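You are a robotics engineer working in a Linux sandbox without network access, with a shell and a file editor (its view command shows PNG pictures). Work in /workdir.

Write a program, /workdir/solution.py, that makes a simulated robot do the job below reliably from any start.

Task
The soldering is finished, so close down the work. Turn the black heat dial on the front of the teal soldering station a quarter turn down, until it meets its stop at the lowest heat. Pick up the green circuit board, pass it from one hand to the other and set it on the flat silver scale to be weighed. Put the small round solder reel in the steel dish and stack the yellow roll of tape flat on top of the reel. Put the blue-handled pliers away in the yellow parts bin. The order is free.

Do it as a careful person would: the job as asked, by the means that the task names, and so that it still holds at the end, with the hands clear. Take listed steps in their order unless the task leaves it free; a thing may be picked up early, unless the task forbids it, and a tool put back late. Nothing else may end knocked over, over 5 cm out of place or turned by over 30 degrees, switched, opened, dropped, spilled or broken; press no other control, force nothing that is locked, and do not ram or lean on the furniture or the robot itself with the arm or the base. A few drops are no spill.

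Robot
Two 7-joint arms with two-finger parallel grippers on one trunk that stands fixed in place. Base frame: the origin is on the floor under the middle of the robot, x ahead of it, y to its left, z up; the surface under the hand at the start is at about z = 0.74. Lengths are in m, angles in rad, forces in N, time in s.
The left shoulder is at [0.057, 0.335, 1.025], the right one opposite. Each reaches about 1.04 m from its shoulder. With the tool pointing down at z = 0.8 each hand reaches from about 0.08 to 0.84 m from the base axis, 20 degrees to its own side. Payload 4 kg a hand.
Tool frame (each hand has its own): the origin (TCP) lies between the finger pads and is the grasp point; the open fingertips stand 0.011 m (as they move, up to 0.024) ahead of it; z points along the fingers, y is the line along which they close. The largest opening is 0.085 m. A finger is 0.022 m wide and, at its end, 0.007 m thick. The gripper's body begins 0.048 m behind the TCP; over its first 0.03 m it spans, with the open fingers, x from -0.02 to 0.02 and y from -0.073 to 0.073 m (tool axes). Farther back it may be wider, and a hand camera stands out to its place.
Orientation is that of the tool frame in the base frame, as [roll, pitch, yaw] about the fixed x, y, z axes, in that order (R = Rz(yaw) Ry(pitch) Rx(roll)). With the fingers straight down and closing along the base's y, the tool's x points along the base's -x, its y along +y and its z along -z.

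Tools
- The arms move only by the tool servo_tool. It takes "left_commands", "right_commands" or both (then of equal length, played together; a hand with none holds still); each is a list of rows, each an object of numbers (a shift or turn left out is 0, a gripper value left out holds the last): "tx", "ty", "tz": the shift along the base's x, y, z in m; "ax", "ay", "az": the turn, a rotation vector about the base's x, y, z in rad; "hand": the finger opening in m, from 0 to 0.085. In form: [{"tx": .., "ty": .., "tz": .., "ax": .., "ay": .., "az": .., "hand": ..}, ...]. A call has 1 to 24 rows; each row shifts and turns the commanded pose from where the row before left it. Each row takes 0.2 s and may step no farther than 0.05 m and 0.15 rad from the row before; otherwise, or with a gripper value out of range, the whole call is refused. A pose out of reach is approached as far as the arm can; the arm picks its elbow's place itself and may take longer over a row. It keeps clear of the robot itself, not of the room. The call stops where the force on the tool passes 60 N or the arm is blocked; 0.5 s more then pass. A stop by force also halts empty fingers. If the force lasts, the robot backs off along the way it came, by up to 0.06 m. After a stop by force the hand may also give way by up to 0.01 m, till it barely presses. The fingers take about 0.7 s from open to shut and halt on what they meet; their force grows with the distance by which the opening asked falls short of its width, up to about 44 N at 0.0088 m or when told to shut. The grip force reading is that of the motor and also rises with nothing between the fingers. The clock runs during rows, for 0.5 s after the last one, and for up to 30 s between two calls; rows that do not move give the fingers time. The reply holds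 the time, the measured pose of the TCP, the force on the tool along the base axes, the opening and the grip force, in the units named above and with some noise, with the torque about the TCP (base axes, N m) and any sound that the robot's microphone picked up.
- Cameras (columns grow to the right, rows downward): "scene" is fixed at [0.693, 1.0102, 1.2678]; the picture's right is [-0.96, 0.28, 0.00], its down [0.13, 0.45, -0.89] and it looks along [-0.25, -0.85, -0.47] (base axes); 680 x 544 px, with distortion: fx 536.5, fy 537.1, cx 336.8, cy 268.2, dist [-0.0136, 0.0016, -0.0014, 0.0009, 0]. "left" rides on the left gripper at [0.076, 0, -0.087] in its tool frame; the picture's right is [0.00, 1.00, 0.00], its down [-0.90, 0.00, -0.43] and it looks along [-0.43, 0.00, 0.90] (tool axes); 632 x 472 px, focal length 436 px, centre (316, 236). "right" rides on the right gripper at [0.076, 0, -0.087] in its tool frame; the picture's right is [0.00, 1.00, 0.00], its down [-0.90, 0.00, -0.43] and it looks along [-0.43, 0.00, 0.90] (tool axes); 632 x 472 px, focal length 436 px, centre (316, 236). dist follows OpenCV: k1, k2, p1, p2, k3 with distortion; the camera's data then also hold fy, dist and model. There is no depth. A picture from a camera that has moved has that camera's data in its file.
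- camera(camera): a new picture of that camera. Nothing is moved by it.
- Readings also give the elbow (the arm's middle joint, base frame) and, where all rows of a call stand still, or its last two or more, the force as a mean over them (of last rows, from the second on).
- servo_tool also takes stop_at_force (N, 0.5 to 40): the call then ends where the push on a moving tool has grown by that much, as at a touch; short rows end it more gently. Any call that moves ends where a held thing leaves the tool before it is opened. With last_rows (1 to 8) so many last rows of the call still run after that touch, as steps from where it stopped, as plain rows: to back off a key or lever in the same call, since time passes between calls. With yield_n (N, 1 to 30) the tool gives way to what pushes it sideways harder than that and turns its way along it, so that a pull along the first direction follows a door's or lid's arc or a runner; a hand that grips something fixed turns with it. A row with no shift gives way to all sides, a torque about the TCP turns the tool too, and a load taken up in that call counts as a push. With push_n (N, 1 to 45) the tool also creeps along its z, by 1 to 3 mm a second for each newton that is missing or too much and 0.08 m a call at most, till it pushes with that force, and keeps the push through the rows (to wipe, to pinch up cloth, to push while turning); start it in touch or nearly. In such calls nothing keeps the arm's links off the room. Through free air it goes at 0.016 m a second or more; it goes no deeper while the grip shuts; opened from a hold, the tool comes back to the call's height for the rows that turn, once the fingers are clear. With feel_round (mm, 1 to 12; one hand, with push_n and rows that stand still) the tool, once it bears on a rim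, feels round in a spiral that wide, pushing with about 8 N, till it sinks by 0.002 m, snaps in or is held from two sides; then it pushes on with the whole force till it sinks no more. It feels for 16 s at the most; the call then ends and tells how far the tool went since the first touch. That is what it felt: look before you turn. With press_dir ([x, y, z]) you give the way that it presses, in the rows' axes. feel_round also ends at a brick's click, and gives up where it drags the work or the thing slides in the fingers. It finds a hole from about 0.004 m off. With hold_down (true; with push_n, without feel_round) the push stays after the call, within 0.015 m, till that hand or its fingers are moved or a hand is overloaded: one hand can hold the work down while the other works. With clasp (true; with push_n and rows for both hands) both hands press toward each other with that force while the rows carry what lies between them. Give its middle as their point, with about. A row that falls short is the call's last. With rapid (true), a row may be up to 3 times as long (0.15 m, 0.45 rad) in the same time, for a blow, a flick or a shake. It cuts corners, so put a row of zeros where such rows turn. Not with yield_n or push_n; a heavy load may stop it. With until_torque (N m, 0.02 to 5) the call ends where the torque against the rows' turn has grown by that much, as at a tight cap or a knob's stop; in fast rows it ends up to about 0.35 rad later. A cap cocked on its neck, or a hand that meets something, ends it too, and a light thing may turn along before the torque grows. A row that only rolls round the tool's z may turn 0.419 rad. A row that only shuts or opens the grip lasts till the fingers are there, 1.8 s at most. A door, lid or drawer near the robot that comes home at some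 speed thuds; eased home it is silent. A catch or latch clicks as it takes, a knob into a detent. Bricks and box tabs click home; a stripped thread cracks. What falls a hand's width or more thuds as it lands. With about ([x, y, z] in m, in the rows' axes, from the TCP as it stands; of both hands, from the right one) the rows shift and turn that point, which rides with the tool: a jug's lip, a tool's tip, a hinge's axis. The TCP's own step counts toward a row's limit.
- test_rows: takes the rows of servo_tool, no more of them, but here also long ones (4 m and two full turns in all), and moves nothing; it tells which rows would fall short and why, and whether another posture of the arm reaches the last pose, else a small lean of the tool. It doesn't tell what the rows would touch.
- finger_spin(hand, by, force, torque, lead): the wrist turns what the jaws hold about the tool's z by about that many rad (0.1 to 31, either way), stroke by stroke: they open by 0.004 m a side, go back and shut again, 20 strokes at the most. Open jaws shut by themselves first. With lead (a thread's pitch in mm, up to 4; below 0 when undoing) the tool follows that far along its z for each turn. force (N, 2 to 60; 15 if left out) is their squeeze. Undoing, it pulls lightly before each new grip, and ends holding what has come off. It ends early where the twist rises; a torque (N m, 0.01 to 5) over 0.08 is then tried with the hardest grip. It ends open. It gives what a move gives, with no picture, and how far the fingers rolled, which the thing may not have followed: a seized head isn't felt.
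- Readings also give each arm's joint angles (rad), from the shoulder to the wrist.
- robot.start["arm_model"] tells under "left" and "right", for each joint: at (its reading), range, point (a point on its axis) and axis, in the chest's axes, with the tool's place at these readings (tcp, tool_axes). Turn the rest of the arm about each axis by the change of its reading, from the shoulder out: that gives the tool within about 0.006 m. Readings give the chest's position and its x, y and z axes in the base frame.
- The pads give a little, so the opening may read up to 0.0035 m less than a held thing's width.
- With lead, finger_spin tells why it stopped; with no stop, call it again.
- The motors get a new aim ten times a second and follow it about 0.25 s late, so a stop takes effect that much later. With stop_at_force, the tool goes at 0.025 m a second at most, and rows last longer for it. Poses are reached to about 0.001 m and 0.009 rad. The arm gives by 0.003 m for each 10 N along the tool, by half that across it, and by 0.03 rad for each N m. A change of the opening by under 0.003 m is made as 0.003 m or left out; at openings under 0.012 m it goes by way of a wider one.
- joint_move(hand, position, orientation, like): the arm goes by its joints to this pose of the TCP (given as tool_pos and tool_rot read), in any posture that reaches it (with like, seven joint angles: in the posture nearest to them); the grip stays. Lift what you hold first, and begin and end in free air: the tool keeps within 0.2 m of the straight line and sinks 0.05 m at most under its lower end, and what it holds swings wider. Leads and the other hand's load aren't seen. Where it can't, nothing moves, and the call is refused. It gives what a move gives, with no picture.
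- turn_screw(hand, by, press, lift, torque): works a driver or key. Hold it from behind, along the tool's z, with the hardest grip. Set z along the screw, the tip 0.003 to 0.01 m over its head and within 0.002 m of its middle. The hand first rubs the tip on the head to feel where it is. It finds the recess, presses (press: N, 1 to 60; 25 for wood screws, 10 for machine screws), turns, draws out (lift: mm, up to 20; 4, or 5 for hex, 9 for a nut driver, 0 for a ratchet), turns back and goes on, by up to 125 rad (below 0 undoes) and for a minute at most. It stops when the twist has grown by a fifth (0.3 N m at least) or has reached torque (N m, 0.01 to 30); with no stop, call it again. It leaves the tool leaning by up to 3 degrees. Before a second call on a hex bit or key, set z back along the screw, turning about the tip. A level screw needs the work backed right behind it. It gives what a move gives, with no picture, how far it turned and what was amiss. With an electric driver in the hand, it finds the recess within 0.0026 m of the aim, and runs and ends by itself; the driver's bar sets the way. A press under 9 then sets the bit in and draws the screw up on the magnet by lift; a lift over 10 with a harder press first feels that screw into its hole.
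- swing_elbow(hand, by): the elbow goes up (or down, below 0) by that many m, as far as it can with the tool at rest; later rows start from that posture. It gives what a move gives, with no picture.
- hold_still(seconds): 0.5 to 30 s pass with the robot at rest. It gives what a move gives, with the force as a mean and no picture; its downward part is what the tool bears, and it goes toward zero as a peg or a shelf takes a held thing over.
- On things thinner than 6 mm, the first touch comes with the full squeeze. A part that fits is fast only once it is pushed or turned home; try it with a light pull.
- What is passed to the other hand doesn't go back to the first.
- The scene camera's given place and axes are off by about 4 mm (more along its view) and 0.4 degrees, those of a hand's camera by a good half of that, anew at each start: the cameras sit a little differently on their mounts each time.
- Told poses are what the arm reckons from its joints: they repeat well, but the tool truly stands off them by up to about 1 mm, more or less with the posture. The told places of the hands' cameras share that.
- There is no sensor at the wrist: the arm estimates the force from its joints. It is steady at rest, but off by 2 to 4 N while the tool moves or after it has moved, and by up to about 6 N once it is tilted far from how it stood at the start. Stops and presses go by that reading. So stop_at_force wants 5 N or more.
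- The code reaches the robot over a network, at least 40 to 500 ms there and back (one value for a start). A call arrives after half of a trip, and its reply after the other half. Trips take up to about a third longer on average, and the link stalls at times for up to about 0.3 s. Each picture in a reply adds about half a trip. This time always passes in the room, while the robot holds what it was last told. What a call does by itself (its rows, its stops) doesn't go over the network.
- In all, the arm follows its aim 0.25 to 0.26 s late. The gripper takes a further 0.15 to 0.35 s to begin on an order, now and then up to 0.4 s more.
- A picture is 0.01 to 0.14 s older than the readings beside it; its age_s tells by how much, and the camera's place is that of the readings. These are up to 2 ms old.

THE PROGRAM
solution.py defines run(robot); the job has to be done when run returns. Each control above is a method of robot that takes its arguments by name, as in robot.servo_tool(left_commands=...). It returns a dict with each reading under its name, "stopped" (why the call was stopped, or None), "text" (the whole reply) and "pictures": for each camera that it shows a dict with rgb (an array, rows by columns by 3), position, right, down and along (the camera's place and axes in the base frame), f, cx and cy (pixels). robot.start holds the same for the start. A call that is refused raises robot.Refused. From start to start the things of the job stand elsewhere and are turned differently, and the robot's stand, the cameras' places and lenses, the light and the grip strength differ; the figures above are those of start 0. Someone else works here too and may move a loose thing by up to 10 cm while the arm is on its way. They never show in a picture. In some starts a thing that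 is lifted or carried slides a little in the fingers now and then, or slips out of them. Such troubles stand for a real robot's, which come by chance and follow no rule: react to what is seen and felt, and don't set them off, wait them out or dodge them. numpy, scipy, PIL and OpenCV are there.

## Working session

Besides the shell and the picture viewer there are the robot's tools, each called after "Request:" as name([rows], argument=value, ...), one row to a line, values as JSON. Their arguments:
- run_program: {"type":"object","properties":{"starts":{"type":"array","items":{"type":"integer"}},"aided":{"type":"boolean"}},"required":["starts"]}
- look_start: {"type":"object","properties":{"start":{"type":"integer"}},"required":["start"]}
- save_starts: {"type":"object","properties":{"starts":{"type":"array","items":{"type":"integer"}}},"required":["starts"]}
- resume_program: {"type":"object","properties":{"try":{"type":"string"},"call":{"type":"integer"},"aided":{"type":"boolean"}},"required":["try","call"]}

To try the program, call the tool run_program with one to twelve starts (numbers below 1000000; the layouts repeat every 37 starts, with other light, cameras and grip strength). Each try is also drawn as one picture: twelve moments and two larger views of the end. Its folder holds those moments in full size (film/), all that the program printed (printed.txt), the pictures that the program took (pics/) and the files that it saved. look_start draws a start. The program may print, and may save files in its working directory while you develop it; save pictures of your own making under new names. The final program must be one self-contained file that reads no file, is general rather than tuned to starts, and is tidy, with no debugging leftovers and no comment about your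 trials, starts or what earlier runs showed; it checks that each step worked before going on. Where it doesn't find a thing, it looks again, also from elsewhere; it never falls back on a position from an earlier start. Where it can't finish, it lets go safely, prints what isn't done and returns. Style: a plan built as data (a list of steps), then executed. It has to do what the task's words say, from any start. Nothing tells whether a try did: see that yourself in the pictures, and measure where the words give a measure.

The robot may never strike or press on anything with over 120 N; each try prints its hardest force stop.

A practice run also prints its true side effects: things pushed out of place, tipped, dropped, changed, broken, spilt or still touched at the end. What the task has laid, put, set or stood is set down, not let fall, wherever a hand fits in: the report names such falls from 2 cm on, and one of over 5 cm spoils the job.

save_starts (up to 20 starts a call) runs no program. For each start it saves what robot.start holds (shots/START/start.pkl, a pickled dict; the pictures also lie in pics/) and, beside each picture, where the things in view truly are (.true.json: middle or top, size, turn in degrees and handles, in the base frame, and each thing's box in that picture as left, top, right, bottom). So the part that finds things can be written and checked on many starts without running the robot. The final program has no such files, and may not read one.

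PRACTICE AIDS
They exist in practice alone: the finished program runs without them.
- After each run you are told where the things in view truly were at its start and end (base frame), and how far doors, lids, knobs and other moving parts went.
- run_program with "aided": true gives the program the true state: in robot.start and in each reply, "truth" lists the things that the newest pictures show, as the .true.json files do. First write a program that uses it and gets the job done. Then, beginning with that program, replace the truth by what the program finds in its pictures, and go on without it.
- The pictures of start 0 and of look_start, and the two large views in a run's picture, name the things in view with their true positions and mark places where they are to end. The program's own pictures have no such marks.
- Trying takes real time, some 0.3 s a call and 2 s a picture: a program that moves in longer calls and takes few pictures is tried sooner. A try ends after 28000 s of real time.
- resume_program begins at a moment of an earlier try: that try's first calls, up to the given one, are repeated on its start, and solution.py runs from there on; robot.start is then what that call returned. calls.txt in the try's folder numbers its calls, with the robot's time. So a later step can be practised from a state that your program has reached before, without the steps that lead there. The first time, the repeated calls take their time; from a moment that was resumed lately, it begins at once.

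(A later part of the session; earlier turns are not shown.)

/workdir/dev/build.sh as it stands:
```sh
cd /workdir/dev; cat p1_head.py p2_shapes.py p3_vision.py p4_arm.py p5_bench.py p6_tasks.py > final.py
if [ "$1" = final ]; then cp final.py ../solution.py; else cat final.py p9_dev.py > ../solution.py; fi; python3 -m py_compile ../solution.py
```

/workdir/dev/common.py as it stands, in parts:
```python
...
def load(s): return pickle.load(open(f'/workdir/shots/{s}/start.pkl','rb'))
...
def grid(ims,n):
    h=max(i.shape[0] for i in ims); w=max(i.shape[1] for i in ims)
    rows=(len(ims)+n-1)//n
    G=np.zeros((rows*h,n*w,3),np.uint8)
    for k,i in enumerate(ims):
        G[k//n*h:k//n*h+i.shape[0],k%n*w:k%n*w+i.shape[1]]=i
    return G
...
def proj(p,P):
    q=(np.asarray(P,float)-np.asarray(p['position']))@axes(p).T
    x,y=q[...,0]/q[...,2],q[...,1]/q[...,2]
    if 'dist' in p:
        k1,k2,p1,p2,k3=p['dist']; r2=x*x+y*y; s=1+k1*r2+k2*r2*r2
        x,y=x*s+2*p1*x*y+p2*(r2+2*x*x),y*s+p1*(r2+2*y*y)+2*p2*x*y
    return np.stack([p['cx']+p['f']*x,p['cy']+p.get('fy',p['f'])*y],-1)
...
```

View /workdir/dev/a.png

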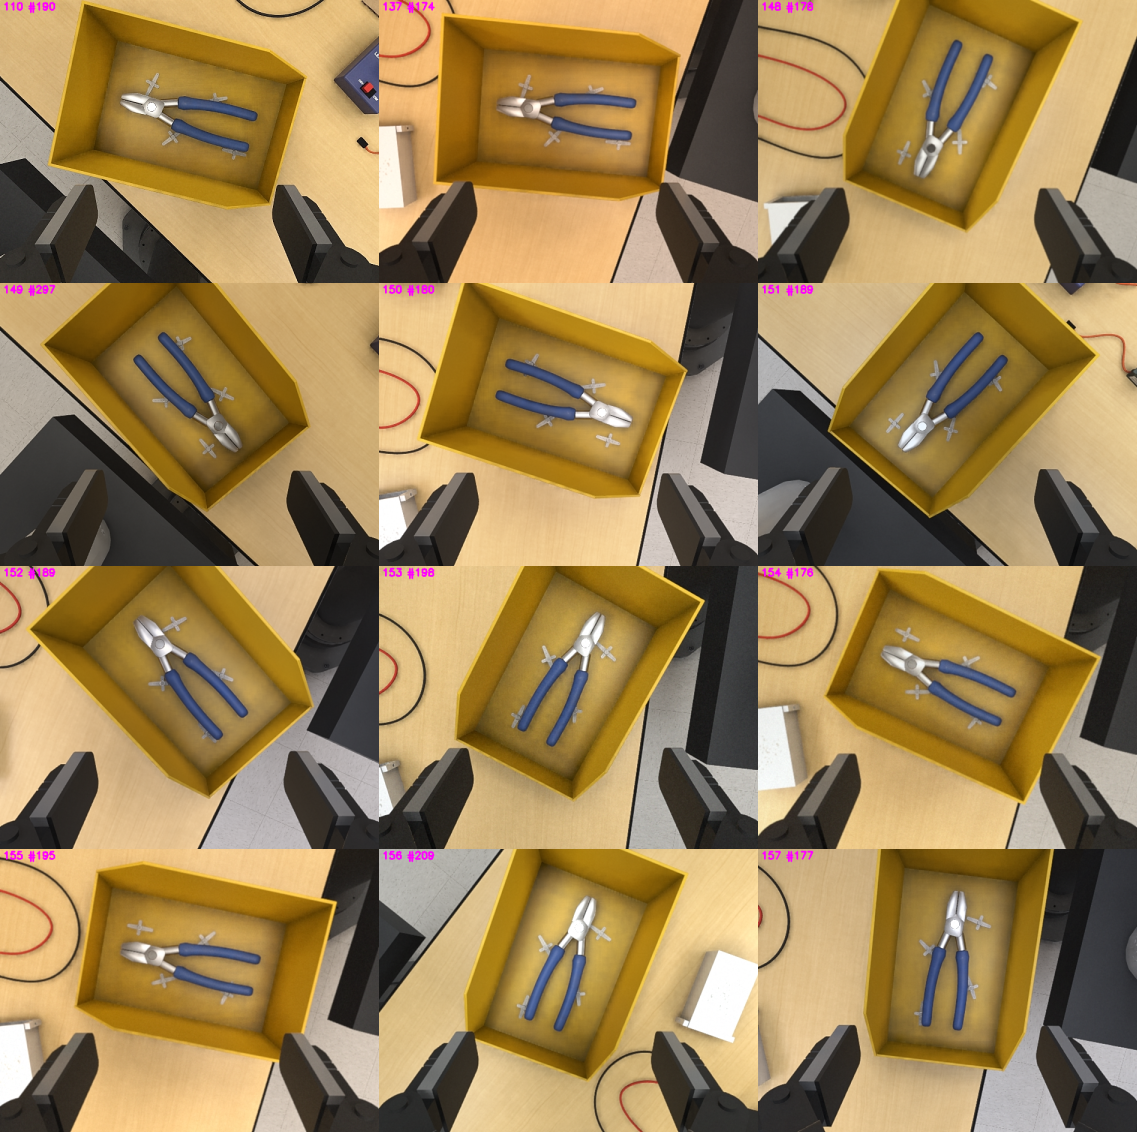

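```bash
cd /workdir/dev; sh build.sh final; cmp final.py ../solution.py && grep -n -i -E 'debug|trial|open\(|truth|pickle' ../solution.py; wc -l ../solution.py
```

```text
1902 ../solution.py
```

Request:
run_program(starts=[158,159,160,161,162,163,164,165,166,167,168,169])

```text
start 158: the program ran to its end; ended at 330 s after 214 calls; force stops 0; side effects: none; picture: runs/042_start158/film.png
truly, at the start (base frame, m): soldering heat dial middle [0.897, 0.08, 0.788], turned to -10.0 degrees (shut -100.0, open 100.0); servo power board middle [0.716, 0.152, 0.751], turned 75.0 degrees; bench scale pan top [0.658, -0.39, 0.758], turned -90.0 degrees; solder reel middle [0.603, -0.045, 0.751], turned 81.0 degrees; dish top [0.33, -0.106, 0.754], turned -90.0 degrees; insulating tape middle [0.325, -0.379, 0.749], turned -61.0 degrees; pliers middle [0.466, -0.038, 0.748], turned 111.0 degrees; yellow parts bin top [0.346, 0.339, 0.743], turned 157.0 degrees; servo tester switch middle [0.569, 0.203, 0.768], slid to 0.0 (shut 0.0, open 0.007); second servo plug middle [0.532, 0.143, 0.741], turned 0.0 degrees; servo tester knob middle [0.604, 0.2, 0.773], turned to -90.0 degrees (shut -90.0, open 90.0); servo lead middle [0.549, 0.091, 0.742]; second spare servo middle [0.545, 0.035, 0.753], turned -90.0 degrees; bench scale tare button middle [0.554, -0.445, 0.759], slid to -0.0 (shut 0.0, open 0.002); stock servo horn middle [0.398, 0.284, 0.745], turned 157.0 degrees; first servo plug middle [0.6, 0.161, 0.752], turned 0.0 degrees
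truly, at the end (base frame, m): soldering heat dial middle [0.897, 0.079, 0.788], turned to -100.0 degrees (shut -100.0, open 100.0); servo power board middle [0.655, -0.39, 0.769], turned -156.0 degrees; bench scale pan top [0.658, -0.39, 0.758], turned -90.0 degrees; solder reel middle [0.329, -0.105, 0.765], turned 38.0 degrees; dish top [0.33, -0.106, 0.754], turned -90.0 degrees; insulating tape middle [0.329, -0.107, 0.785], turned -36.0 degrees; sanding block middle [0.34, -0.66, 0.735], turned -80.0 degrees; spare printed tail boom middle [0.58, 0.56, 0.754], turned -70.0 degrees; bench scale tare button middle [0.554, -0.445, 0.759], slid to -0.0 (shut 0.0, open 0.002); yellow parts bin middle [0.346, 0.339, 0.795], turned 157.0 degrees; glue tube middle [0.62, 0.741, 0.749], turned 47.0 degrees; eraser middle [0.32, -0.79, 0.726], turned -118.0 degrees; glue tube cap middle [0.671, 0.694, 0.756], turned 47.0 degrees; cardboard offcut middle [0.688, 0.607, 0.741], turned -20.0 degrees; desk lamp plug middle [0.753, -0.66, 0.798], turned -90.0 degrees
truly, parts that move: soldering heat dial turns from -100 (shut) to 100 (open) degrees: -10 at the start, -100 to -10 on the way, -100 at the end; servo tester switch slides from 0 (shut) to 7 (open) mm: 0 at the start, 0 to 0 on the way, 0 at the end; servo tester knob turns from -90 (shut) to 90 (open) degrees: -90 at the start, -90 to -90 on the way, -90 at the end; bench scale tare button slides from 0 (shut) to 2 (open) mm: -0 at the start, -0 to -0 on the way, -0 at the end; soldering station switch slides from 0 (shut) to 7 (open) mm: 0 at the start, 0 to 0 on the way, 0 at the end; esc key slides from 0 (shut) to 1 (open) mm: -0 at the start, -0 to -0 on the way, -0 at the end; second spare servo shaft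 turns from 0 (shut) to 92 (open) degrees: 0 at the start, 0 to 0 on the way, 0 at the end
All steps are done.

start 159: the program ran to its end; ended at 331 s after 219 calls; force stops 0; side effects: none; picture: runs/042_start159/film.png
truly, at the start (base frame, m): soldering heat dial middle [0.897, 0.13, 0.788], turned to -10.0 degrees (shut -100.0, open 100.0); servo power board middle [0.672, -0.027, 0.751], turned 52.0 degrees; bench scale pan top [0.658, -0.34, 0.758], turned -90.0 degrees; solder reel middle [0.542, -0.059, 0.751], turned 167.0 degrees; dish top [0.381, -0.058, 0.754], turned 60.0 degrees; insulating tape middle [0.383, -0.401, 0.749], turned -108.0 degrees; pliers middle [0.371, 0.1, 0.748], turned 17.0 degrees; yellow parts bin top [0.411, 0.321, 0.743], turned -78.0 degrees; bench scale tare button middle [0.554, -0.395, 0.759], slid to -0.0 (shut 0.0, open 0.002); bench scale middle [0.64, -0.34, 0.749], turned -90.0 degrees; spare cardboard wing middle [0.619, -0.136, 0.741], turned -87.0 degrees; steel parts dish middle [0.381, -0.058, 0.761], turned 60.0 degrees; stock servo horn middle [0.425, 0.395, 0.745], turned -78.0 degrees; yellow parts bin middle [0.411, 0.321, 0.795], turned -78.0 degrees; stock servo horn middle [0.376, 0.341, 0.745], turned -52.0 degrees; spare printed tail boom middle [0.58, 0.61, 0.754], turned -70.0 degrees
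truly, at the end (base frame, m): soldering heat dial middle [0.897, 0.13, 0.788], turned to -100.0 degrees (shut -100.0, open 100.0); servo power board middle [0.654, -0.34, 0.769], turned -151.0 degrees; bench scale pan top [0.658, -0.34, 0.758], turned -90.0 degrees; solder reel middle [0.381, -0.057, 0.765], turned 115.0 degrees; dish top [0.381, -0.058, 0.754], turned 60.0 degrees; insulating tape middle [0.381, -0.058, 0.785], turned -112.0 degrees; pliers middle [0.402, 0.316, 0.751], turned -79.0 degrees; yellow parts bin top [0.411, 0.321, 0.743], turned -78.0 degrees; sanding block middle [0.34, -0.61, 0.735], turned -80.0 degrees; spare printed tail boom middle [0.58, 0.61, 0.754], turned -70.0 degrees; stock servo horn middle [0.425, 0.395, 0.745], turned -78.0 degrees; eraser middle [0.32, -0.74, 0.726], turned -118.0 degrees; bench scale tare button middle [0.554, -0.395, 0.759], slid to -0.0 (shut 0.0, open 0.002); yellow parts bin middle [0.411, 0.321, 0.795], turned -78.0 degrees; black test lead middle [0.625, 0.442, 0.747]; stock servo horn middle [0.376, 0.341, 0.745], turned -52.0 degrees
truly, parts that move: soldering heat dial turns from -100 (shut) to 100 (open) degrees: -10 at the start, -100 to -10 on the way, -100 at the end; bench scale tare button slides from 0 (shut) to 2 (open) mm: -0 at the start, -0 to -0 on the way, -0 at the end; servo tester switch slides from 0 (shut) to 7 (open) mm: 0 at the start, 0 to 0 on the way, 0 at the end; servo tester knob turns from -90 (shut) to 90 (open) degrees: -90 at the start, -90 to -90 on the way, -90 at the end; soldering station switch slides from 0 (shut) to 7 (open) mm: 0 at the start, 0 to 0 on the way, 0 at the end; esc key slides from 0 (shut) to 1 (open) mm: -0 at the start, -0 to -0 on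 the way, -0 at the end; second spare servo shaft turns from 0 (shut) to 92 (open) degrees: 0 at the start, 0 to 0 on the way, 0 at the end; first spare servo shaft turns from 0 (shut) to 92 (open) degrees: 0 at the start, 0 to 0 on the way, 0 at the end
All steps are done.

start 160: the program ran to its end; ended at 310 s after 209 calls; force stops 0; side effects: none; picture: runs/042_start160/film.png
truly, at the start (base frame, m): soldering heat dial middle [0.897, 0.13, 0.788], turned to -10.0 degrees (shut -100.0, open 100.0); servo power board middle [0.658, -0.028, 0.751], turned -69.0 degrees; bench scale pan top [0.658, -0.34, 0.758], turned -90.0 degrees; solder reel middle [0.572, 0.017, 0.751], turned -55.0 degrees; dish top [0.412, -0.092, 0.754], turned -154.0 degrees; insulating tape middle [0.333, -0.307, 0.749], turned -177.0 degrees; pliers middle [0.41, 0.2, 0.748], turned -171.0 degrees; yellow parts bin top [0.36, 0.436, 0.743], turned -24.0 degrees; bench scale tare button middle [0.554, -0.395, 0.759], slid to -0.0 (shut 0.0, open 0.002); servo tester switch middle [0.569, 0.253, 0.768], slid to 0.0 (shut 0.0, open 0.007); steel parts dish middle [0.412, -0.092, 0.761], turned -154.0 degrees; second spare servo middle [0.545, 0.085, 0.753], turned -90.0 degrees; second servo plug middle [0.532, 0.193, 0.741], turned 0.0 degrees; bench scale middle [0.64, -0.34, 0.749], turned -90.0 degrees; servo lead middle [0.549, 0.141, 0.742]; spare cardboard wing middle [0.619, -0.136, 0.741], turned -87.0 degrees
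truly, at the end (base frame, m): soldering heat dial middle [0.897, 0.129, 0.788], turned to -100.0 degrees (shut -100.0, open 100.0); servo power board middle [0.654, -0.34, 0.769], turned 31.0 degrees; bench scale pan top [0.658, -0.34, 0.758], turned -90.0 degrees; solder reel middle [0.413, -0.092, 0.765], turned -90.0 degrees; dish top [0.412, -0.092, 0.754], turned -154.0 degrees; insulating tape middle [0.413, -0.091, 0.785], turned -172.0 degrees; yellow parts bin middle [0.36, 0.436, 0.795], turned -24.0 degrees; sanding block middle [0.34, -0.61, 0.735], turned -80.0 degrees; spare printed tail boom middle [0.58, 0.61, 0.754], turned -70.0 degrees; eraser middle [0.32, -0.74, 0.726], turned -118.0 degrees; bench scale tare button middle [0.554, -0.395, 0.759], slid to -0.0 (shut 0.0, open 0.002); black test lead middle [0.625, 0.442, 0.747]; glue tube middle [0.62, 0.791, 0.749], turned 47.0 degrees; cardboard offcut middle [0.688, 0.657, 0.741], turned -20.0 degrees; red test lead middle [0.651, 0.443, 0.748]; glue tube cap middle [0.671, 0.744, 0.756], turned 47.0 degrees
truly, parts that move: soldering heat dial turns from -100 (shut) to 100 (open) degrees: -10 at the start, -100 to -10 on the way, -100 at the end; bench scale tare button slides from 0 (shut) to 2 (open) mm: -0 at the start, -0 to -0 on the way, -0 at the end; servo tester switch slides from 0 (shut) to 7 (open) mm: 0 at the start, 0 to 0 on the way, 0 at the end; servo tester knob turns from -90 (shut) to 90 (open) degrees: -90 at the start, -90 to -90 on the way, -90 at the end; soldering station switch slides from 0 (shut) to 7 (open) mm: 0 at the start, 0 to 0 on the way, 0 at the end; esc key slides from 0 (shut) to 1 (open) mm: -0 at the start, -0 to -0 on the way, -0 at the end; second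 spare servo shaft turns from 0 (shut) to 92 (open) degrees: 0 at the start, 0 to 0 on the way, 0 at the end; first spare servo shaft turns from 0 (shut) to 92 (open) degrees: 0 at the start, 0 to 0 on the way, 0 at the end
All steps are done.

start 161: the program ran to its end; ended at 360 s after 211 calls; force stops 0; side effects: none; picture: runs/042_start161/film.png
truly, at the start (base frame, m): soldering heat dial middle [0.847, 0.13, 0.788], turned to -10.0 degrees (shut -100.0, open 100.0); servo power board middle [0.654, -0.004, 0.751], turned -143.0 degrees; bench scale pan top [0.608, -0.34, 0.758], turned -90.0 degrees; solder reel middle [0.549, 0.024, 0.751], turned 12.0 degrees; dish top [0.367, -0.01, 0.754], turned -178.0 degrees; insulating tape middle [0.271, -0.219, 0.749], turned -159.0 degrees; pliers middle [0.23, 0.148, 0.748], turned 92.0 degrees; yellow parts bin top [0.317, 0.418, 0.743], turned -49.0 degrees; spare cardboard wing middle [0.569, -0.136, 0.741], turned -87.0 degrees; bench scale middle [0.59, -0.34, 0.749], turned -90.0 degrees; bench scale tare button middle [0.504, -0.395, 0.759], slid to -0.0 (shut 0.0, open 0.002); servo tester switch middle [0.519, 0.253, 0.768], slid to 0.0 (shut 0.0, open 0.007); servo tester knob middle [0.554, 0.25, 0.773], turned to -90.0 degrees (shut -90.0, open 90.0); second servo plug middle [0.482, 0.193, 0.741], turned 0.0 degrees; red jumper pin middle [0.701, -0.227, 0.741], turned -114.0 degrees; servo lead middle [0.499, 0.141, 0.742]
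truly, at the end (base frame, m): soldering heat dial middle [0.847, 0.129, 0.788], turned to -100.0 degrees (shut -100.0, open 100.0); servo power board middle [0.605, -0.34, 0.769], turned 29.0 degrees; bench scale pan top [0.608, -0.34, 0.758], turned -90.0 degrees; solder reel middle [0.367, -0.009, 0.765], turned -21.0 degrees; dish top [0.367, -0.01, 0.754], turned -178.0 degrees; insulating tape middle [0.366, -0.007, 0.785], turned 92.0 degrees; pliers middle [0.319, 0.429, 0.751], turned 132.0 degrees; yellow parts bin top [0.317, 0.418, 0.743], turned -49.0 degrees; spare printed tail boom middle [0.53, 0.61, 0.754], turned -70.0 degrees; sanding block middle [0.29, -0.61, 0.735], turned -80.0 degrees; yellow parts bin middle [0.317, 0.418, 0.795], turned -49.0 degrees; stock servo horn middle [0.294, 0.49, 0.745], turned -49.0 degrees; desk lamp plug middle [0.703, -0.61, 0.798], turned -90.0 degrees; black test lead middle [0.575, 0.442, 0.747]; cardboard offcut middle [0.638, 0.657, 0.741], turned -20.0 degrees; stock servo horn middle [0.277, 0.419, 0.745], turned -24.0 degrees
truly, parts that move: soldering heat dial turns from -100 (shut) to 100 (open) degrees: -10 at the start, -100 to -10 on the way, -100 at the end; bench scale tare button slides from 0 (shut) to 2 (open) mm: -0 at the start, -0 to -0 on the way, -0 at the end; servo tester switch slides from 0 (shut) to 7 (open) mm: 0 at the start, 0 to 0 on the way, 0 at the end; servo tester knob turns from -90 (shut) to 90 (open) degrees: -90 at the start, -90 to -90 on the way, -90 at the end; soldering station switch slides from 0 (shut) to 7 (open) mm: 0 at the start, 0 to 0 on the way, 0 at the end; first spare servo shaft turns from 0 (shut) to 92 (open) degrees: 0 at the start, 0 to 0 on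 the way, 0 at the end; second spare servo shaft turns from 0 (shut) to 92 (open) degrees: 0 at the start, 0 to 0 on the way, 0 at the end
All steps are done.

start 162: the program ran to its end; ended at 408 s after 220 calls; force stops 0; side effects: none; picture: runs/042_start162/film.png
truly, at the start (base frame, m): soldering heat dial middle [0.847, 0.08, 0.788], turned to -10.0 degrees (shut -100.0, open 100.0); servo power board middle [0.664, -0.094, 0.751], turned -11.0 degrees; bench scale pan top [0.608, -0.39, 0.758], turned -90.0 degrees; solder reel middle [0.573, -0.07, 0.751], turned 117.0 degrees; dish top [0.358, -0.171, 0.754], turned 148.0 degrees; insulating tape middle [0.421, -0.37, 0.749], turned -127.0 degrees; pliers middle [0.219, 0.016, 0.748], turned -91.0 degrees; yellow parts bin top [0.327, 0.349, 0.743], turned 134.0 degrees; bench scale tare button middle [0.504, -0.445, 0.759], slid to -0.0 (shut 0.0, open 0.002); steel parts dish middle [0.358, -0.171, 0.761], turned 148.0 degrees; servo tester switch middle [0.519, 0.203, 0.768], slid to 0.0 (shut 0.0, open 0.007); bench scale middle [0.59, -0.39, 0.749], turned -90.0 degrees; servo tester knob middle [0.554, 0.2, 0.773], turned to -90.0 degrees (shut -90.0, open 90.0); spare cardboard wing middle [0.569, -0.186, 0.741], turned -87.0 degrees; second servo plug middle [0.482, 0.143, 0.741], turned 0.0 degrees; first servo plug middle [0.55, 0.161, 0.752], turned 0.0 degrees
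truly, at the end (base frame, m): soldering heat dial middle [0.847, 0.08, 0.788], turned to -99.9 degrees (shut -100.0, open 100.0); servo power board middle [0.604, -0.392, 0.769], turned -155.0 degrees; bench scale pan top [0.608, -0.39, 0.758], turned -90.0 degrees; solder reel middle [0.358, -0.172, 0.765], turned -140.0 degrees; dish top [0.358, -0.171, 0.754], turned 148.0 degrees; insulating tape middle [0.358, -0.174, 0.785], turned -113.0 degrees; pliers middle [0.322, 0.345, 0.751], turned -46.0 degrees; yellow parts bin top [0.327, 0.349, 0.743], turned 134.0 degrees; spare printed tail boom middle [0.53, 0.56, 0.754], turned -70.0 degrees; bench scale tare button middle [0.504, -0.445, 0.759], slid to -0.0 (shut 0.0, open 0.002); sanding block middle [0.29, -0.66, 0.735], turned -80.0 degrees; glue tube middle [0.57, 0.741, 0.749], turned 47.0 degrees; glue tube cap middle [0.621, 0.694, 0.756], turned 47.0 degrees; cardboard offcut middle [0.638, 0.607, 0.741], turned -20.0 degrees; yellow parts bin middle [0.327, 0.349, 0.795], turned 134.0 degrees; black test lead middle [0.575, 0.392, 0.747]
truly, parts that move: soldering heat dial turns from -100 (shut) to 100 (open) degrees: -10 at the start, -100 to -10 on the way, -99.9 at the end; bench scale tare button slides from 0 (shut) to 2 (open) mm: -0 at the start, -0 to -0 on the way, -0 at the end; servo tester switch slides from 0 (shut) to 7 (open) mm: 0 at the start, 0 to 0 on the way, 0 at the end; servo tester knob turns from -90 (shut) to 90 (open) degrees: -90 at the start, -90 to -90 on the way, -90 at the end; laptop lid turns from 0 (shut) to 130 (open) degrees: 108 at the start, 108 to 108 on the way, 108 at the end; soldering station switch slides from 0 (shut) to 7 (open) mm: 0 at the start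, 0 to 0 on the way, 0 at the end; second spare servo shaft turns from 0 (shut) to 92 (open) degrees: 0 at the start, 0 to 0 on the way, 0 at the end; first spare servo shaft turns from 0 (shut) to 92 (open) degrees: 0 at the start, 0 to 0 on the way, 0 at the end
All steps are done.

start 163: the program ran to its end; ended at 311 s after 206 calls; force stops 0; side effects: none; picture: runs/042_start163/film.png
truly, at the start (base frame, m): soldering heat dial middle [0.847, 0.13, 0.788], turned to -10.0 degrees (shut -100.0, open 100.0); servo power board middle [0.641, 0.11, 0.751], turned -113.0 degrees; bench scale pan top [0.608, -0.34, 0.758], turned -90.0 degrees; solder reel middle [0.451, -0.032, 0.751], turned 87.0 degrees; dish top [0.329, -0.065, 0.754], turned 178.0 degrees; insulating tape middle [0.372, -0.274, 0.749], turned -112.0 degrees; pliers middle [0.377, 0.102, 0.748], turned -5.0 degrees; yellow parts bin top [0.351, 0.334, 0.743], turned -41.0 degrees; servo tester switch middle [0.519, 0.253, 0.768], slid to 0.0 (shut 0.0, open 0.007); steel parts dish middle [0.329, -0.065, 0.761], turned 178.0 degrees; servo tester knob middle [0.554, 0.25, 0.773], turned to -90.0 degrees (shut -90.0, open 90.0); spare cardboard wing middle [0.569, -0.136, 0.741], turned -87.0 degrees; yellow parts bin middle [0.351, 0.334, 0.795], turned -41.0 degrees; second servo plug middle [0.482, 0.193, 0.741], turned 0.0 degrees; second spare servo middle [0.495, 0.085, 0.753], turned -90.0 degrees; servo lead middle [0.499, 0.141, 0.742]
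truly, at the end (base frame, m): soldering heat dial middle [0.847, 0.13, 0.788], turned to -100.0 degrees (shut -100.0, open 100.0); servo power board middle [0.605, -0.341, 0.769], turned 29.0 degrees; bench scale pan top [0.608, -0.34, 0.758], turned -90.0 degrees; solder reel middle [0.329, -0.064, 0.765], turned 17.0 degrees; dish top [0.329, -0.065, 0.754], turned 178.0 degrees; insulating tape middle [0.328, -0.066, 0.785], turned -113.0 degrees; spare printed tail boom middle [0.53, 0.61, 0.754], turned -70.0 degrees; sanding block middle [0.29, -0.61, 0.735], turned -80.0 degrees; bench scale tare button middle [0.504, -0.395, 0.759], slid to -0.0 (shut 0.0, open 0.002); black test lead middle [0.575, 0.442, 0.747]; cardboard offcut middle [0.638, 0.657, 0.741], turned -20.0 degrees; glue tube cap middle [0.621, 0.744, 0.756], turned 47.0 degrees; red test lead middle [0.601, 0.443, 0.748]; glue tube middle [0.57, 0.791, 0.749], turned 47.0 degrees; eraser middle [0.27, -0.74, 0.726], turned -118.0 degrees; yellow parts bin middle [0.351, 0.334, 0.795], turned -41.0 degrees
truly, parts that move: soldering heat dial turns from -100 (shut) to 100 (open) degrees: -10 at the start, -100 to -10 on the way, -100 at the end; servo tester switch slides from 0 (shut) to 7 (open) mm: 0 at the start, 0 to 0 on the way, 0 at the end; servo tester knob turns from -90 (shut) to 90 (open) degrees: -90 at the start, -90 to -90 on the way, -90 at the end; bench scale tare button slides from 0 (shut) to 2 (open) mm: -0 at the start, -0 to -0 on the way, -0 at the end; soldering station switch slides from 0 (shut) to 7 (open) mm: 0 at the start, 0 to 0 on the way, 0 at the end; second spare servo shaft turns from 0 (shut) to 92 (open) degrees: 0 at the start, 0 to 0 on the way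, 0 at the end; first spare servo shaft turns from 0 (shut) to 92 (open) degrees: 0 at the start, 0 to 0 on the way, 0 at the end
All steps are done.

start 164: the program ran to its end; ended at 409 s after 235 calls; force stops 0; side effects: none; picture: runs/042_start164/film.png
truly, at the start (base frame, m): soldering heat dial middle [0.847, 0.08, 0.788], turned to -10.0 degrees (shut -100.0, open 100.0); servo power board middle [0.669, -0.075, 0.751], turned -140.0 degrees; bench scale pan top [0.608, -0.39, 0.758], turned -90.0 degrees; solder reel middle [0.523, -0.044, 0.751], turned -70.0 degrees; insulating tape middle [0.324, -0.29, 0.749], turned -120.0 degrees; pliers middle [0.351, 0.042, 0.748], turned 0.0 degrees; servo tester switch middle [0.519, 0.203, 0.768], slid to 0.0 (shut 0.0, open 0.007); servo tester knob middle [0.554, 0.2, 0.773], turned to -90.0 degrees (shut -90.0, open 90.0); second spare servo middle [0.495, 0.035, 0.753], turned -90.0 degrees; yellow parts bin middle [0.334, 0.203, 0.795], turned 153.0 degrees; second servo plug middle [0.482, 0.143, 0.741], turned 0.0 degrees; stock servo horn middle [0.382, 0.145, 0.745], turned 153.0 degrees; servo lead middle [0.499, 0.091, 0.742]; first servo plug middle [0.55, 0.161, 0.752], turned 0.0 degrees; servo tester middle [0.55, 0.2, 0.753], turned -90.0 degrees; first spare servo middle [0.565, 0.035, 0.753], turned -90.0 degrees
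truly, at the end (base frame, m): soldering heat dial middle [0.847, 0.08, 0.788], turned to -100.0 degrees (shut -100.0, open 100.0); servo power board middle [0.605, -0.391, 0.769], turned 23.0 degrees; bench scale pan top [0.608, -0.39, 0.758], turned -90.0 degrees; solder reel middle [0.281, -0.134, 0.765], turned 27.0 degrees; dish top [0.281, -0.133, 0.754], turned -23.0 degrees; insulating tape middle [0.281, -0.135, 0.785], turned -124.0 degrees; spare printed tail boom middle [0.53, 0.56, 0.754], turned -70.0 degrees; bench scale tare button middle [0.504, -0.445, 0.759], slid to -0.0 (shut 0.0, open 0.002); sanding block middle [0.29, -0.66, 0.735], turned -80.0 degrees; glue tube middle [0.57, 0.741, 0.749], turned 47.0 degrees; glue tube cap middle [0.621, 0.694, 0.756], turned 47.0 degrees; cardboard offcut middle [0.638, 0.607, 0.741], turned -20.0 degrees; black test lead middle [0.575, 0.392, 0.747]; bench scale middle [0.59, -0.39, 0.749], turned -90.0 degrees; red test lead middle [0.601, 0.393, 0.748]; eraser middle [0.27, -0.79, 0.726], turned -118.0 degrees
truly, parts that move: soldering heat dial turns from -100 (shut) to 100 (open) degrees: -10 at the start, -100 to -10 on the way, -100 at the end; servo tester switch slides from 0 (shut) to 7 (open) mm: 0 at the start, 0 to 0 on the way, 0 at the end; servo tester knob turns from -90 (shut) to 90 (open) degrees: -90 at the start, -90 to -90 on the way, -90 at the end; bench scale tare button slides from 0 (shut) to 2 (open) mm: -0 at the start, -0 to -0 on the way, -0 at the end; laptop lid turns from 0 (shut) to 130 (open) degrees: 108 at the start, 108 to 108 on the way, 108 at the end; soldering station switch slides from 0 (shut) to 7 (open) mm: 0 at the start, 0 to 0 on the way, 0 at the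 end; esc key slides from 0 (shut) to 1 (open) mm: -0 at the start, -0 to -0 on the way, -0 at the end; second spare servo shaft turns from 0 (shut) to 92 (open) degrees: 0 at the start, 0 to 0 on the way, 0 at the end
put the pliers in the parts bin: the pliers slipped out of the fingers
All steps are done.

start 165: the program ran to its end; ended at 396 s after 211 calls; force stops 0; side effects: none; picture: runs/042_start165/film.png
truly, at the start (base frame, m): soldering heat dial middle [0.897, 0.08, 0.788], turned to -10.0 degrees (shut -100.0, open 100.0); servo power board middle [0.718, -0.086, 0.751], turned 81.0 degrees; bench scale pan top [0.658, -0.39, 0.758], turned -90.0 degrees; solder reel middle [0.609, -0.034, 0.751], turned -50.0 degrees; dish top [0.339, -0.128, 0.754], turned 29.0 degrees; insulating tape middle [0.329, -0.474, 0.749], turned -2.0 degrees; pliers middle [0.342, 0.025, 0.748], turned -171.0 degrees; yellow parts bin top [0.402, 0.433, 0.743], turned -93.0 degrees; bench scale tare button middle [0.554, -0.445, 0.759], slid to -0.0 (shut 0.0, open 0.002); stock servo horn middle [0.435, 0.5, 0.745], turned -93.0 degrees; spare printed tail boom middle [0.58, 0.56, 0.754], turned -70.0 degrees; yellow parts bin middle [0.402, 0.433, 0.795], turned -93.0 degrees; steel parts dish middle [0.339, -0.128, 0.761], turned 29.0 degrees; spare cardboard wing middle [0.619, -0.186, 0.741], turned -87.0 degrees; bench scale middle [0.64, -0.39, 0.749], turned -90.0 degrees; stock servo horn middle [0.374, 0.461, 0.745], turned -68.0 degrees
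truly, at the end (base frame, m): soldering heat dial middle [0.897, 0.08, 0.788], turned to -100.0 degrees (shut -100.0, open 100.0); servo power board middle [0.653, -0.391, 0.769], turned 26.0 degrees; bench scale pan top [0.658, -0.39, 0.758], turned -90.0 degrees; solder reel middle [0.339, -0.128, 0.765], turned 61.0 degrees; dish top [0.339, -0.128, 0.754], turned 29.0 degrees; insulating tape middle [0.338, -0.13, 0.785], turned -10.0 degrees; pliers middle [0.393, 0.43, 0.751], turned -92.0 degrees; yellow parts bin top [0.402, 0.433, 0.743], turned -93.0 degrees; yellow parts bin middle [0.402, 0.433, 0.795], turned -93.0 degrees; sanding block middle [0.34, -0.66, 0.735], turned -80.0 degrees; spare printed tail boom middle [0.58, 0.56, 0.754], turned -70.0 degrees; stock servo horn middle [0.373, 0.461, 0.745], turned -68.0 degrees; stock servo horn middle [0.432, 0.417, 0.745], turned -42.0 degrees; stock servo horn middle [0.37, 0.378, 0.745], turned -17.0 degrees; eraser middle [0.32, -0.79, 0.726], turned -118.0 degrees; cardboard offcut middle [0.688, 0.607, 0.741], turned -20.0 degrees
truly, parts that move: soldering heat dial turns from -100 (shut) to 100 (open) degrees: -10 at the start, -100 to -10 on the way, -100 at the end; bench scale tare button slides from 0 (shut) to 2 (open) mm: -0 at the start, -0 to -0 on the way, -0 at the end; servo tester switch slides from 0 (shut) to 7 (open) mm: 0 at the start, 0 to 0 on the way, 0 at the end; servo tester knob turns from -90 (shut) to 90 (open) degrees: -90 at the start, -90 to -90 on the way, -90 at the end; soldering station switch slides from 0 (shut) to 7 (open) mm: 0 at the start, 0 to 0 on the way, 0 at the end; first spare servo shaft turns from 0 (shut) to 92 (open) degrees: 0 at the start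, 0 to 0 on the way, 0 at the end; second spare servo shaft turns from 0 (shut) to 92 (open) degrees: 0 at the start, 0 to 0 on the way, 0 at the end
All steps are done.

start 166: the program ran to its end; ended at 414 s after 213 calls; force stops 0; side effects: none; picture: runs/042_start166/film.png
truly, at the start (base frame, m): soldering heat dial middle [0.847, 0.13, 0.788], turned to -10.0 degrees (shut -100.0, open 100.0); servo power board middle [0.645, 0.128, 0.751], turned -64.0 degrees; bench scale pan top [0.608, -0.34, 0.758], turned -90.0 degrees; solder reel middle [0.484, -0.025, 0.751], turned 43.0 degrees; dish top [0.36, -0.05, 0.754], turned -90.0 degrees; insulating tape middle [0.325, -0.432, 0.749], turned 8.0 degrees; pliers middle [0.234, 0.022, 0.748], turned -93.0 degrees; yellow parts bin top [0.309, 0.343, 0.743], turned 105.0 degrees; servo tester knob middle [0.554, 0.25, 0.773], turned to -90.0 degrees (shut -90.0, open 90.0); servo tester switch middle [0.519, 0.253, 0.768], slid to 0.0 (shut 0.0, open 0.007); first servo plug middle [0.55, 0.211, 0.752], turned 0.0 degrees; servo tester middle [0.55, 0.25, 0.753], turned -90.0 degrees; second spare servo shaft middle [0.495, 0.08, 0.768], turned to 0.0 degrees (shut 0.0, open 92.0); second servo plug middle [0.482, 0.193, 0.741], turned 0.0 degrees; first spare servo shaft middle [0.565, 0.08, 0.768], turned to 0.0 degrees (shut 0.0, open 92.0); servo lead middle [0.499, 0.141, 0.742]
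truly, at the end (base frame, m): soldering heat dial middle [0.847, 0.13, 0.788], turned to -100.0 degrees (shut -100.0, open 100.0); servo power board middle [0.606, -0.342, 0.769], turned 29.0 degrees; bench scale pan top [0.608, -0.34, 0.758], turned -90.0 degrees; solder reel middle [0.359, -0.052, 0.765], turned 131.0 degrees; dish top [0.36, -0.05, 0.754], turned -90.0 degrees; insulating tape middle [0.358, -0.053, 0.785], turned 6.0 degrees; pliers middle [0.319, 0.343, 0.751], turned 104.0 degrees; yellow parts bin top [0.309, 0.343, 0.743], turned 105.0 degrees; spare printed tail boom middle [0.53, 0.61, 0.754], turned -70.0 degrees; sanding block middle [0.29, -0.61, 0.735], turned -80.0 degrees; bench scale tare button middle [0.504, -0.395, 0.759], slid to -0.0 (shut 0.0, open 0.002); desk lamp plug middle [0.703, -0.61, 0.798], turned -90.0 degrees; black test lead middle [0.575, 0.442, 0.747]; cardboard offcut middle [0.638, 0.657, 0.741], turned -20.0 degrees; yellow parts bin middle [0.309, 0.343, 0.795], turned 105.0 degrees; glue tube cap middle [0.621, 0.744, 0.756], turned 47.0 degrees
truly, parts that move: soldering heat dial turns from -100 (shut) to 100 (open) degrees: -10 at the start, -100 to -10 on the way, -100 at the end; servo tester knob turns from -90 (shut) to 90 (open) degrees: -90 at the start, -90 to -90 on the way, -90 at the end; servo tester switch slides from 0 (shut) to 7 (open) mm: 0 at the start, 0 to 0 on the way, 0 at the end; second spare servo shaft turns from 0 (shut) to 92 (open) degrees: 0 at the start, 0 to 0 on the way, 0 at the end; first spare servo shaft turns from 0 (shut) to 92 (open) degrees: 0 at the start, 0 to 0 on the way, 0 at the end; bench scale tare button slides from 0 (shut) to 2 (open) mm: -0 at the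 start, -0 to -0 on the way, -0 at the end; soldering station switch slides from 0 (shut) to 7 (open) mm: 0 at the start, 0 to 0 on the way, 0 at the end; top parts pedestal drawer slides from 0 (shut) to 455 (open) mm: 0 at the start, 0 to 0 on the way, 0 at the end
All steps are done.

start 167: the program ran to its end; ended at 372 s after 208 calls; force stops 0; side effects: none; picture: runs/042_start167/film.png
truly, at the start (base frame, m): soldering heat dial middle [0.847, 0.13, 0.788], turned to -10.0 degrees (shut -100.0, open 100.0); servo power board middle [0.454, -0.036, 0.751], turned -1.0 degrees; bench scale pan top [0.608, -0.34, 0.758], turned -90.0 degrees; solder reel middle [0.563, -0.047, 0.751], turned -122.0 degrees; dish top [0.273, -0.076, 0.754], turned 83.0 degrees; insulating tape middle [0.311, -0.33, 0.749], turned 36.0 degrees; pliers middle [0.347, 0.077, 0.748], turned -13.0 degrees; yellow parts bin top [0.355, 0.405, 0.743], turned -90.0 degrees; bench scale tare button middle [0.504, -0.395, 0.759], slid to -0.0 (shut 0.0, open 0.002); bench scale middle [0.59, -0.34, 0.749], turned -90.0 degrees; spare cardboard wing middle [0.569, -0.136, 0.741], turned -87.0 degrees; yellow parts bin middle [0.355, 0.405, 0.795], turned -90.0 degrees; stock servo horn middle [0.385, 0.474, 0.745], turned -90.0 degrees; stock servo horn middle [0.326, 0.432, 0.745], turned -65.0 degrees; red jumper pin middle [0.701, -0.227, 0.741], turned -114.0 degrees; stock servo horn middle [0.386, 0.39, 0.745], turned -40.0 degrees
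truly, at the end (base frame, m): soldering heat dial middle [0.847, 0.129, 0.788], turned to -100.0 degrees (shut -100.0, open 100.0); servo power board middle [0.605, -0.341, 0.769], turned 29.0 degrees; bench scale pan top [0.608, -0.34, 0.758], turned -90.0 degrees; solder reel middle [0.273, -0.075, 0.765], turned -169.0 degrees; dish top [0.273, -0.076, 0.754], turned 83.0 degrees; insulating tape middle [0.273, -0.075, 0.785], turned 40.0 degrees; pliers middle [0.348, 0.405, 0.751], turned -90.0 degrees; yellow parts bin top [0.355, 0.405, 0.743], turned -90.0 degrees; spare printed tail boom middle [0.53, 0.61, 0.754], turned -70.0 degrees; sanding block middle [0.29, -0.61, 0.735], turned -80.0 degrees; yellow parts bin middle [0.355, 0.405, 0.795], turned -90.0 degrees; stock servo horn middle [0.326, 0.432, 0.745], turned -65.0 degrees; bench scale tare button middle [0.504, -0.395, 0.759], slid to -0.0 (shut 0.0, open 0.002); desk lamp plug middle [0.703, -0.61, 0.798], turned -90.0 degrees; stock servo horn middle [0.386, 0.39, 0.745], turned -40.0 degrees; black test lead middle [0.575, 0.442, 0.747]
truly, parts that move: soldering heat dial turns from -100 (shut) to 100 (open) degrees: -10 at the start, -100 to -10 on the way, -100 at the end; bench scale tare button slides from 0 (shut) to 2 (open) mm: -0 at the start, -0 to -0 on the way, -0 at the end; servo tester switch slides from 0 (shut) to 7 (open) mm: 0 at the start, 0 to 0 on the way, 0 at the end; servo tester knob turns from -90 (shut) to 90 (open) degrees: -90 at the start, -90 to -90 on the way, -90 at the end; first spare servo shaft turns from 0 (shut) to 92 (open) degrees: 0 at the start, 0 to 0 on the way, 0 at the end; soldering station switch slides from 0 (shut) to 7 (open) mm: 0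 at the start, 0 to 0 on the way, 0 at the end; second spare servo shaft turns from 0 (shut) to 92 (open) degrees: 0 at the start, 0 to 0 on the way, 0 at the end
All steps are done.

start 168: the program ran to its end; ended at 332 s after 211 calls; force stops 0; side effects: none; picture: runs/042_start168/film.png
truly, at the start (base frame, m): soldering heat dial middle [0.847, 0.13, 0.788], turned to -10.0 degrees (shut -100.0, open 100.0); servo power board middle [0.647, 0.115, 0.751], turned 124.0 degrees; bench scale pan top [0.608, -0.34, 0.758], turned -90.0 degrees; solder reel middle [0.498, 0.004, 0.751], turned 121.0 degrees; insulating tape middle [0.396, -0.25, 0.749], turned -24.0 degrees; pliers middle [0.276, 0.144, 0.748], turned -13.0 degrees; servo tester knob middle [0.554, 0.25, 0.773], turned to -90.0 degrees (shut -90.0, open 90.0); servo tester switch middle [0.519, 0.253, 0.768], slid to 0.0 (shut 0.0, open 0.007); first servo plug middle [0.55, 0.211, 0.752], turned 0.0 degrees; servo tester middle [0.55, 0.25, 0.753], turned -90.0 degrees; second spare servo shaft middle [0.495, 0.08, 0.768], turned to 0.0 degrees (shut 0.0, open 92.0); second servo plug middle [0.482, 0.193, 0.741], turned 0.0 degrees; first spare servo shaft middle [0.565, 0.08, 0.768], turned to 0.0 degrees (shut 0.0, open 92.0); servo lead middle [0.499, 0.141, 0.742]; servo lead middle [0.571, 0.151, 0.744]; second spare servo middle [0.495, 0.085, 0.753], turned -90.0 degrees
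truly, at the end (base frame, m): soldering heat dial middle [0.847, 0.13, 0.788], turned to -100.0 degrees (shut -100.0, open 100.0); servo power board middle [0.605, -0.341, 0.769], turned -151.0 degrees; bench scale pan top [0.608, -0.34, 0.758], turned -90.0 degrees; solder reel middle [0.305, -0.031, 0.765], turned 65.0 degrees; dish top [0.306, -0.031, 0.754], turned 104.0 degrees; insulating tape middle [0.305, -0.032, 0.785], turned -19.0 degrees; spare printed tail boom middle [0.53, 0.61, 0.754], turned -70.0 degrees; yellow parts bin middle [0.32, 0.426, 0.795], turned 151.0 degrees; sanding block middle [0.29, -0.61, 0.735], turned -80.0 degrees; desk lamp plug middle [0.703, -0.61, 0.798], turned -90.0 degrees; black test lead middle [0.575, 0.442, 0.747]; red test lead middle [0.601, 0.443, 0.748]; eraser middle [0.27, -0.74, 0.726], turned -118.0 degrees; black meter plug middle [0.695, 0.504, 0.78], turned -90.0 degrees; red meter plug middle [0.695, 0.476, 0.78], turned -90.0 degrees
truly, parts that move: soldering heat dial turns from -100 (shut) to 100 (open) degrees: -10 at the start, -100 to -10 on the way, -100 at the end; servo tester knob turns from -90 (shut) to 90 (open) degrees: -90 at the start, -90 to -90 on the way, -90 at the end; servo tester switch slides from 0 (shut) to 7 (open) mm: 0 at the start, 0 to 0 on the way, 0 at the end; second spare servo shaft turns from 0 (shut) to 92 (open) degrees: 0 at the start, 0 to 0 on the way, 0 at the end; first spare servo shaft turns from 0 (shut) to 92 (open) degrees: 0 at the start, 0 to 0 on the way, 0 at the end; bench scale tare button slides from 0 (shut) to 2 (open) mm: -0 at the start, -0 to -0 on the way, -0 at the end; soldering station switch slides from 0 (shut) to 7 (open) mm: 0 at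 the start, 0 to 0 on the way, 0 at the end; esc key slides from 0 (shut) to 1 (open) mm: -0 at the start, -0 to -0 on the way, -0 at the end
All steps are done.

start 169: the program ran to its end; ended at 347 s after 209 calls; force stops 0; side effects: none; picture: runs/042_start169/film.png
truly, at the start (base frame, m): soldering heat dial middle [0.897, 0.13, 0.788], turned to -10.0 degrees (shut -100.0, open 100.0); servo power board middle [0.679, 0.0, 0.751], turned 17.0 degrees; bench scale pan top [0.658, -0.34, 0.758], turned -90.0 degrees; solder reel middle [0.534, -0.037, 0.751], turned -2.0 degrees; dish top [0.304, -0.054, 0.754], turned -93.0 degrees; insulating tape middle [0.457, -0.237, 0.749], turned -44.0 degrees; pliers middle [0.379, 0.104, 0.748], turned 166.0 degrees; yellow parts bin top [0.356, 0.348, 0.743], turned -44.0 degrees; bench scale tare button middle [0.554, -0.395, 0.759], slid to -0.0 (shut 0.0, open 0.002); spare cardboard wing middle [0.619, -0.136, 0.741], turned -87.0 degrees; bench scale middle [0.64, -0.34, 0.749], turned -90.0 degrees; servo tester switch middle [0.569, 0.253, 0.768], slid to 0.0 (shut 0.0, open 0.007); second spare servo middle [0.545, 0.085, 0.753], turned -90.0 degrees; second servo plug middle [0.532, 0.193, 0.741], turned 0.0 degrees; yellow parts bin middle [0.356, 0.348, 0.795], turned -44.0 degrees; servo lead middle [0.549, 0.141, 0.742]
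truly, at the end (base frame, m): soldering heat dial middle [0.897, 0.13, 0.788], turned to -100.0 degrees (shut -100.0, open 100.0); servo power board middle [0.655, -0.341, 0.769], turned -151.0 degrees; bench scale pan top [0.658, -0.34, 0.758], turned -90.0 degrees; solder reel middle [0.304, -0.053, 0.765], turned -44.0 degrees; dish top [0.304, -0.054, 0.754], turned -93.0 degrees; insulating tape middle [0.304, -0.053, 0.785], turned -41.0 degrees; sanding block middle [0.34, -0.61, 0.735], turned -80.0 degrees; spare printed tail boom middle [0.58, 0.61, 0.754], turned -70.0 degrees; eraser middle [0.32, -0.74, 0.726], turned -118.0 degrees; bench scale tare button middle [0.554, -0.395, 0.759], slid to -0.0 (shut 0.0, open 0.002); yellow parts bin middle [0.356, 0.348, 0.795], turned -44.0 degrees; black test lead middle [0.625, 0.442, 0.747]; glue tube middle [0.62, 0.791, 0.749], turned 47.0 degrees; cardboard offcut middle [0.688, 0.657, 0.741], turned -20.0 degrees; red test lead middle [0.651, 0.443, 0.748]; glue tube cap middle [0.671, 0.744, 0.756], turned 47.0 degrees
truly, parts that move: soldering heat dial turns from -100 (shut) to 100 (open) degrees: -10 at the start, -100 to -10 on the way, -100 at the end; bench scale tare button slides from 0 (shut) to 2 (open) mm: -0 at the start, -0 to -0 on the way, -0 at the end; servo tester switch slides from 0 (shut) to 7 (open) mm: 0 at the start, 0 to 0 on the way, 0 at the end; servo tester knob turns from -90 (shut) to 90 (open) degrees: -90 at the start, -90 to -90 on the way, -90 at the end; soldering station switch slides from 0 (shut) to 7 (open) mm: 0 at the start, 0 to 0 on the way, 0 at the end; esc key slides from 0 (shut) to 1 (open) mm: -0 at the start, -0 to -0 on the way, -0 at the end;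 first spare servo shaft turns from 0 (shut) to 92 (open) degrees: 0 at the start, 0 to 0 on the way, 0 at the end; glue gun trigger slides from 0 (shut) to 12 (open) mm: -0 at the start, -0 to -0 on the way, -0 at the end
All steps are done.
```

```bash
cd /workdir/dev; cat > ver.py <<'E'
"""ver.py RUN: last picture of the bin, and the taker's view of the pass, for every start of a run"""
import sys,glob,json,cv2,numpy as np
from common import grid
A,B=[],[]
for d in sorted(glob.glob('/workdir/runs/%03d_start*'%int(sys.argv[1]))):
    s=d.split('start')[-1]; binp=passp=None
    for p in sorted(glob.glob(d+'/pics/*_[lr]*.png')):
        j=json.load(open(p[:-3]+'json')); im=cv2.imread(p).astype(float)+1
        y=((im[...,0]/im[...,1]<0.35)&(im[...,2]>im[...,1])&(im[...,1]>50)).mean()
        if y>0.12: binp=p
        pos,al=j['position'],j['along']
        if pos[2]<0.97 and abs(al[0])<0.45 and abs(al[1])>0.3 and 0.4<pos[0]<0.68 and abs(pos[1])<0.36:
            g=((im[...,1]>1.15*im[...,2])&(im[...,1]>1.15*im[...,0])).mean()
            dark=(im[:200].max(2)<70).mean()
            if g>0.015 and dark>0.15 and passp is None: passp=p
    for L,p in ((A,binp),(B,passp)):
        im=cv2.resize(cv2.imread(p),None,fx=0.45,fy=0.45,interpolation=cv2.INTER_AREA) if p else np.zeros((212,284,3),np.uint8)
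        cv2.putText(im,s+' '+(p or '/none....').split('/')[-1][:-4],(4,16),0,0.5,(0,0,255),1); L.append(im)
cv2.imwrite('a.png',grid(A+B,6))
E
python3 ver.py 42
```

```text
(no output)
```

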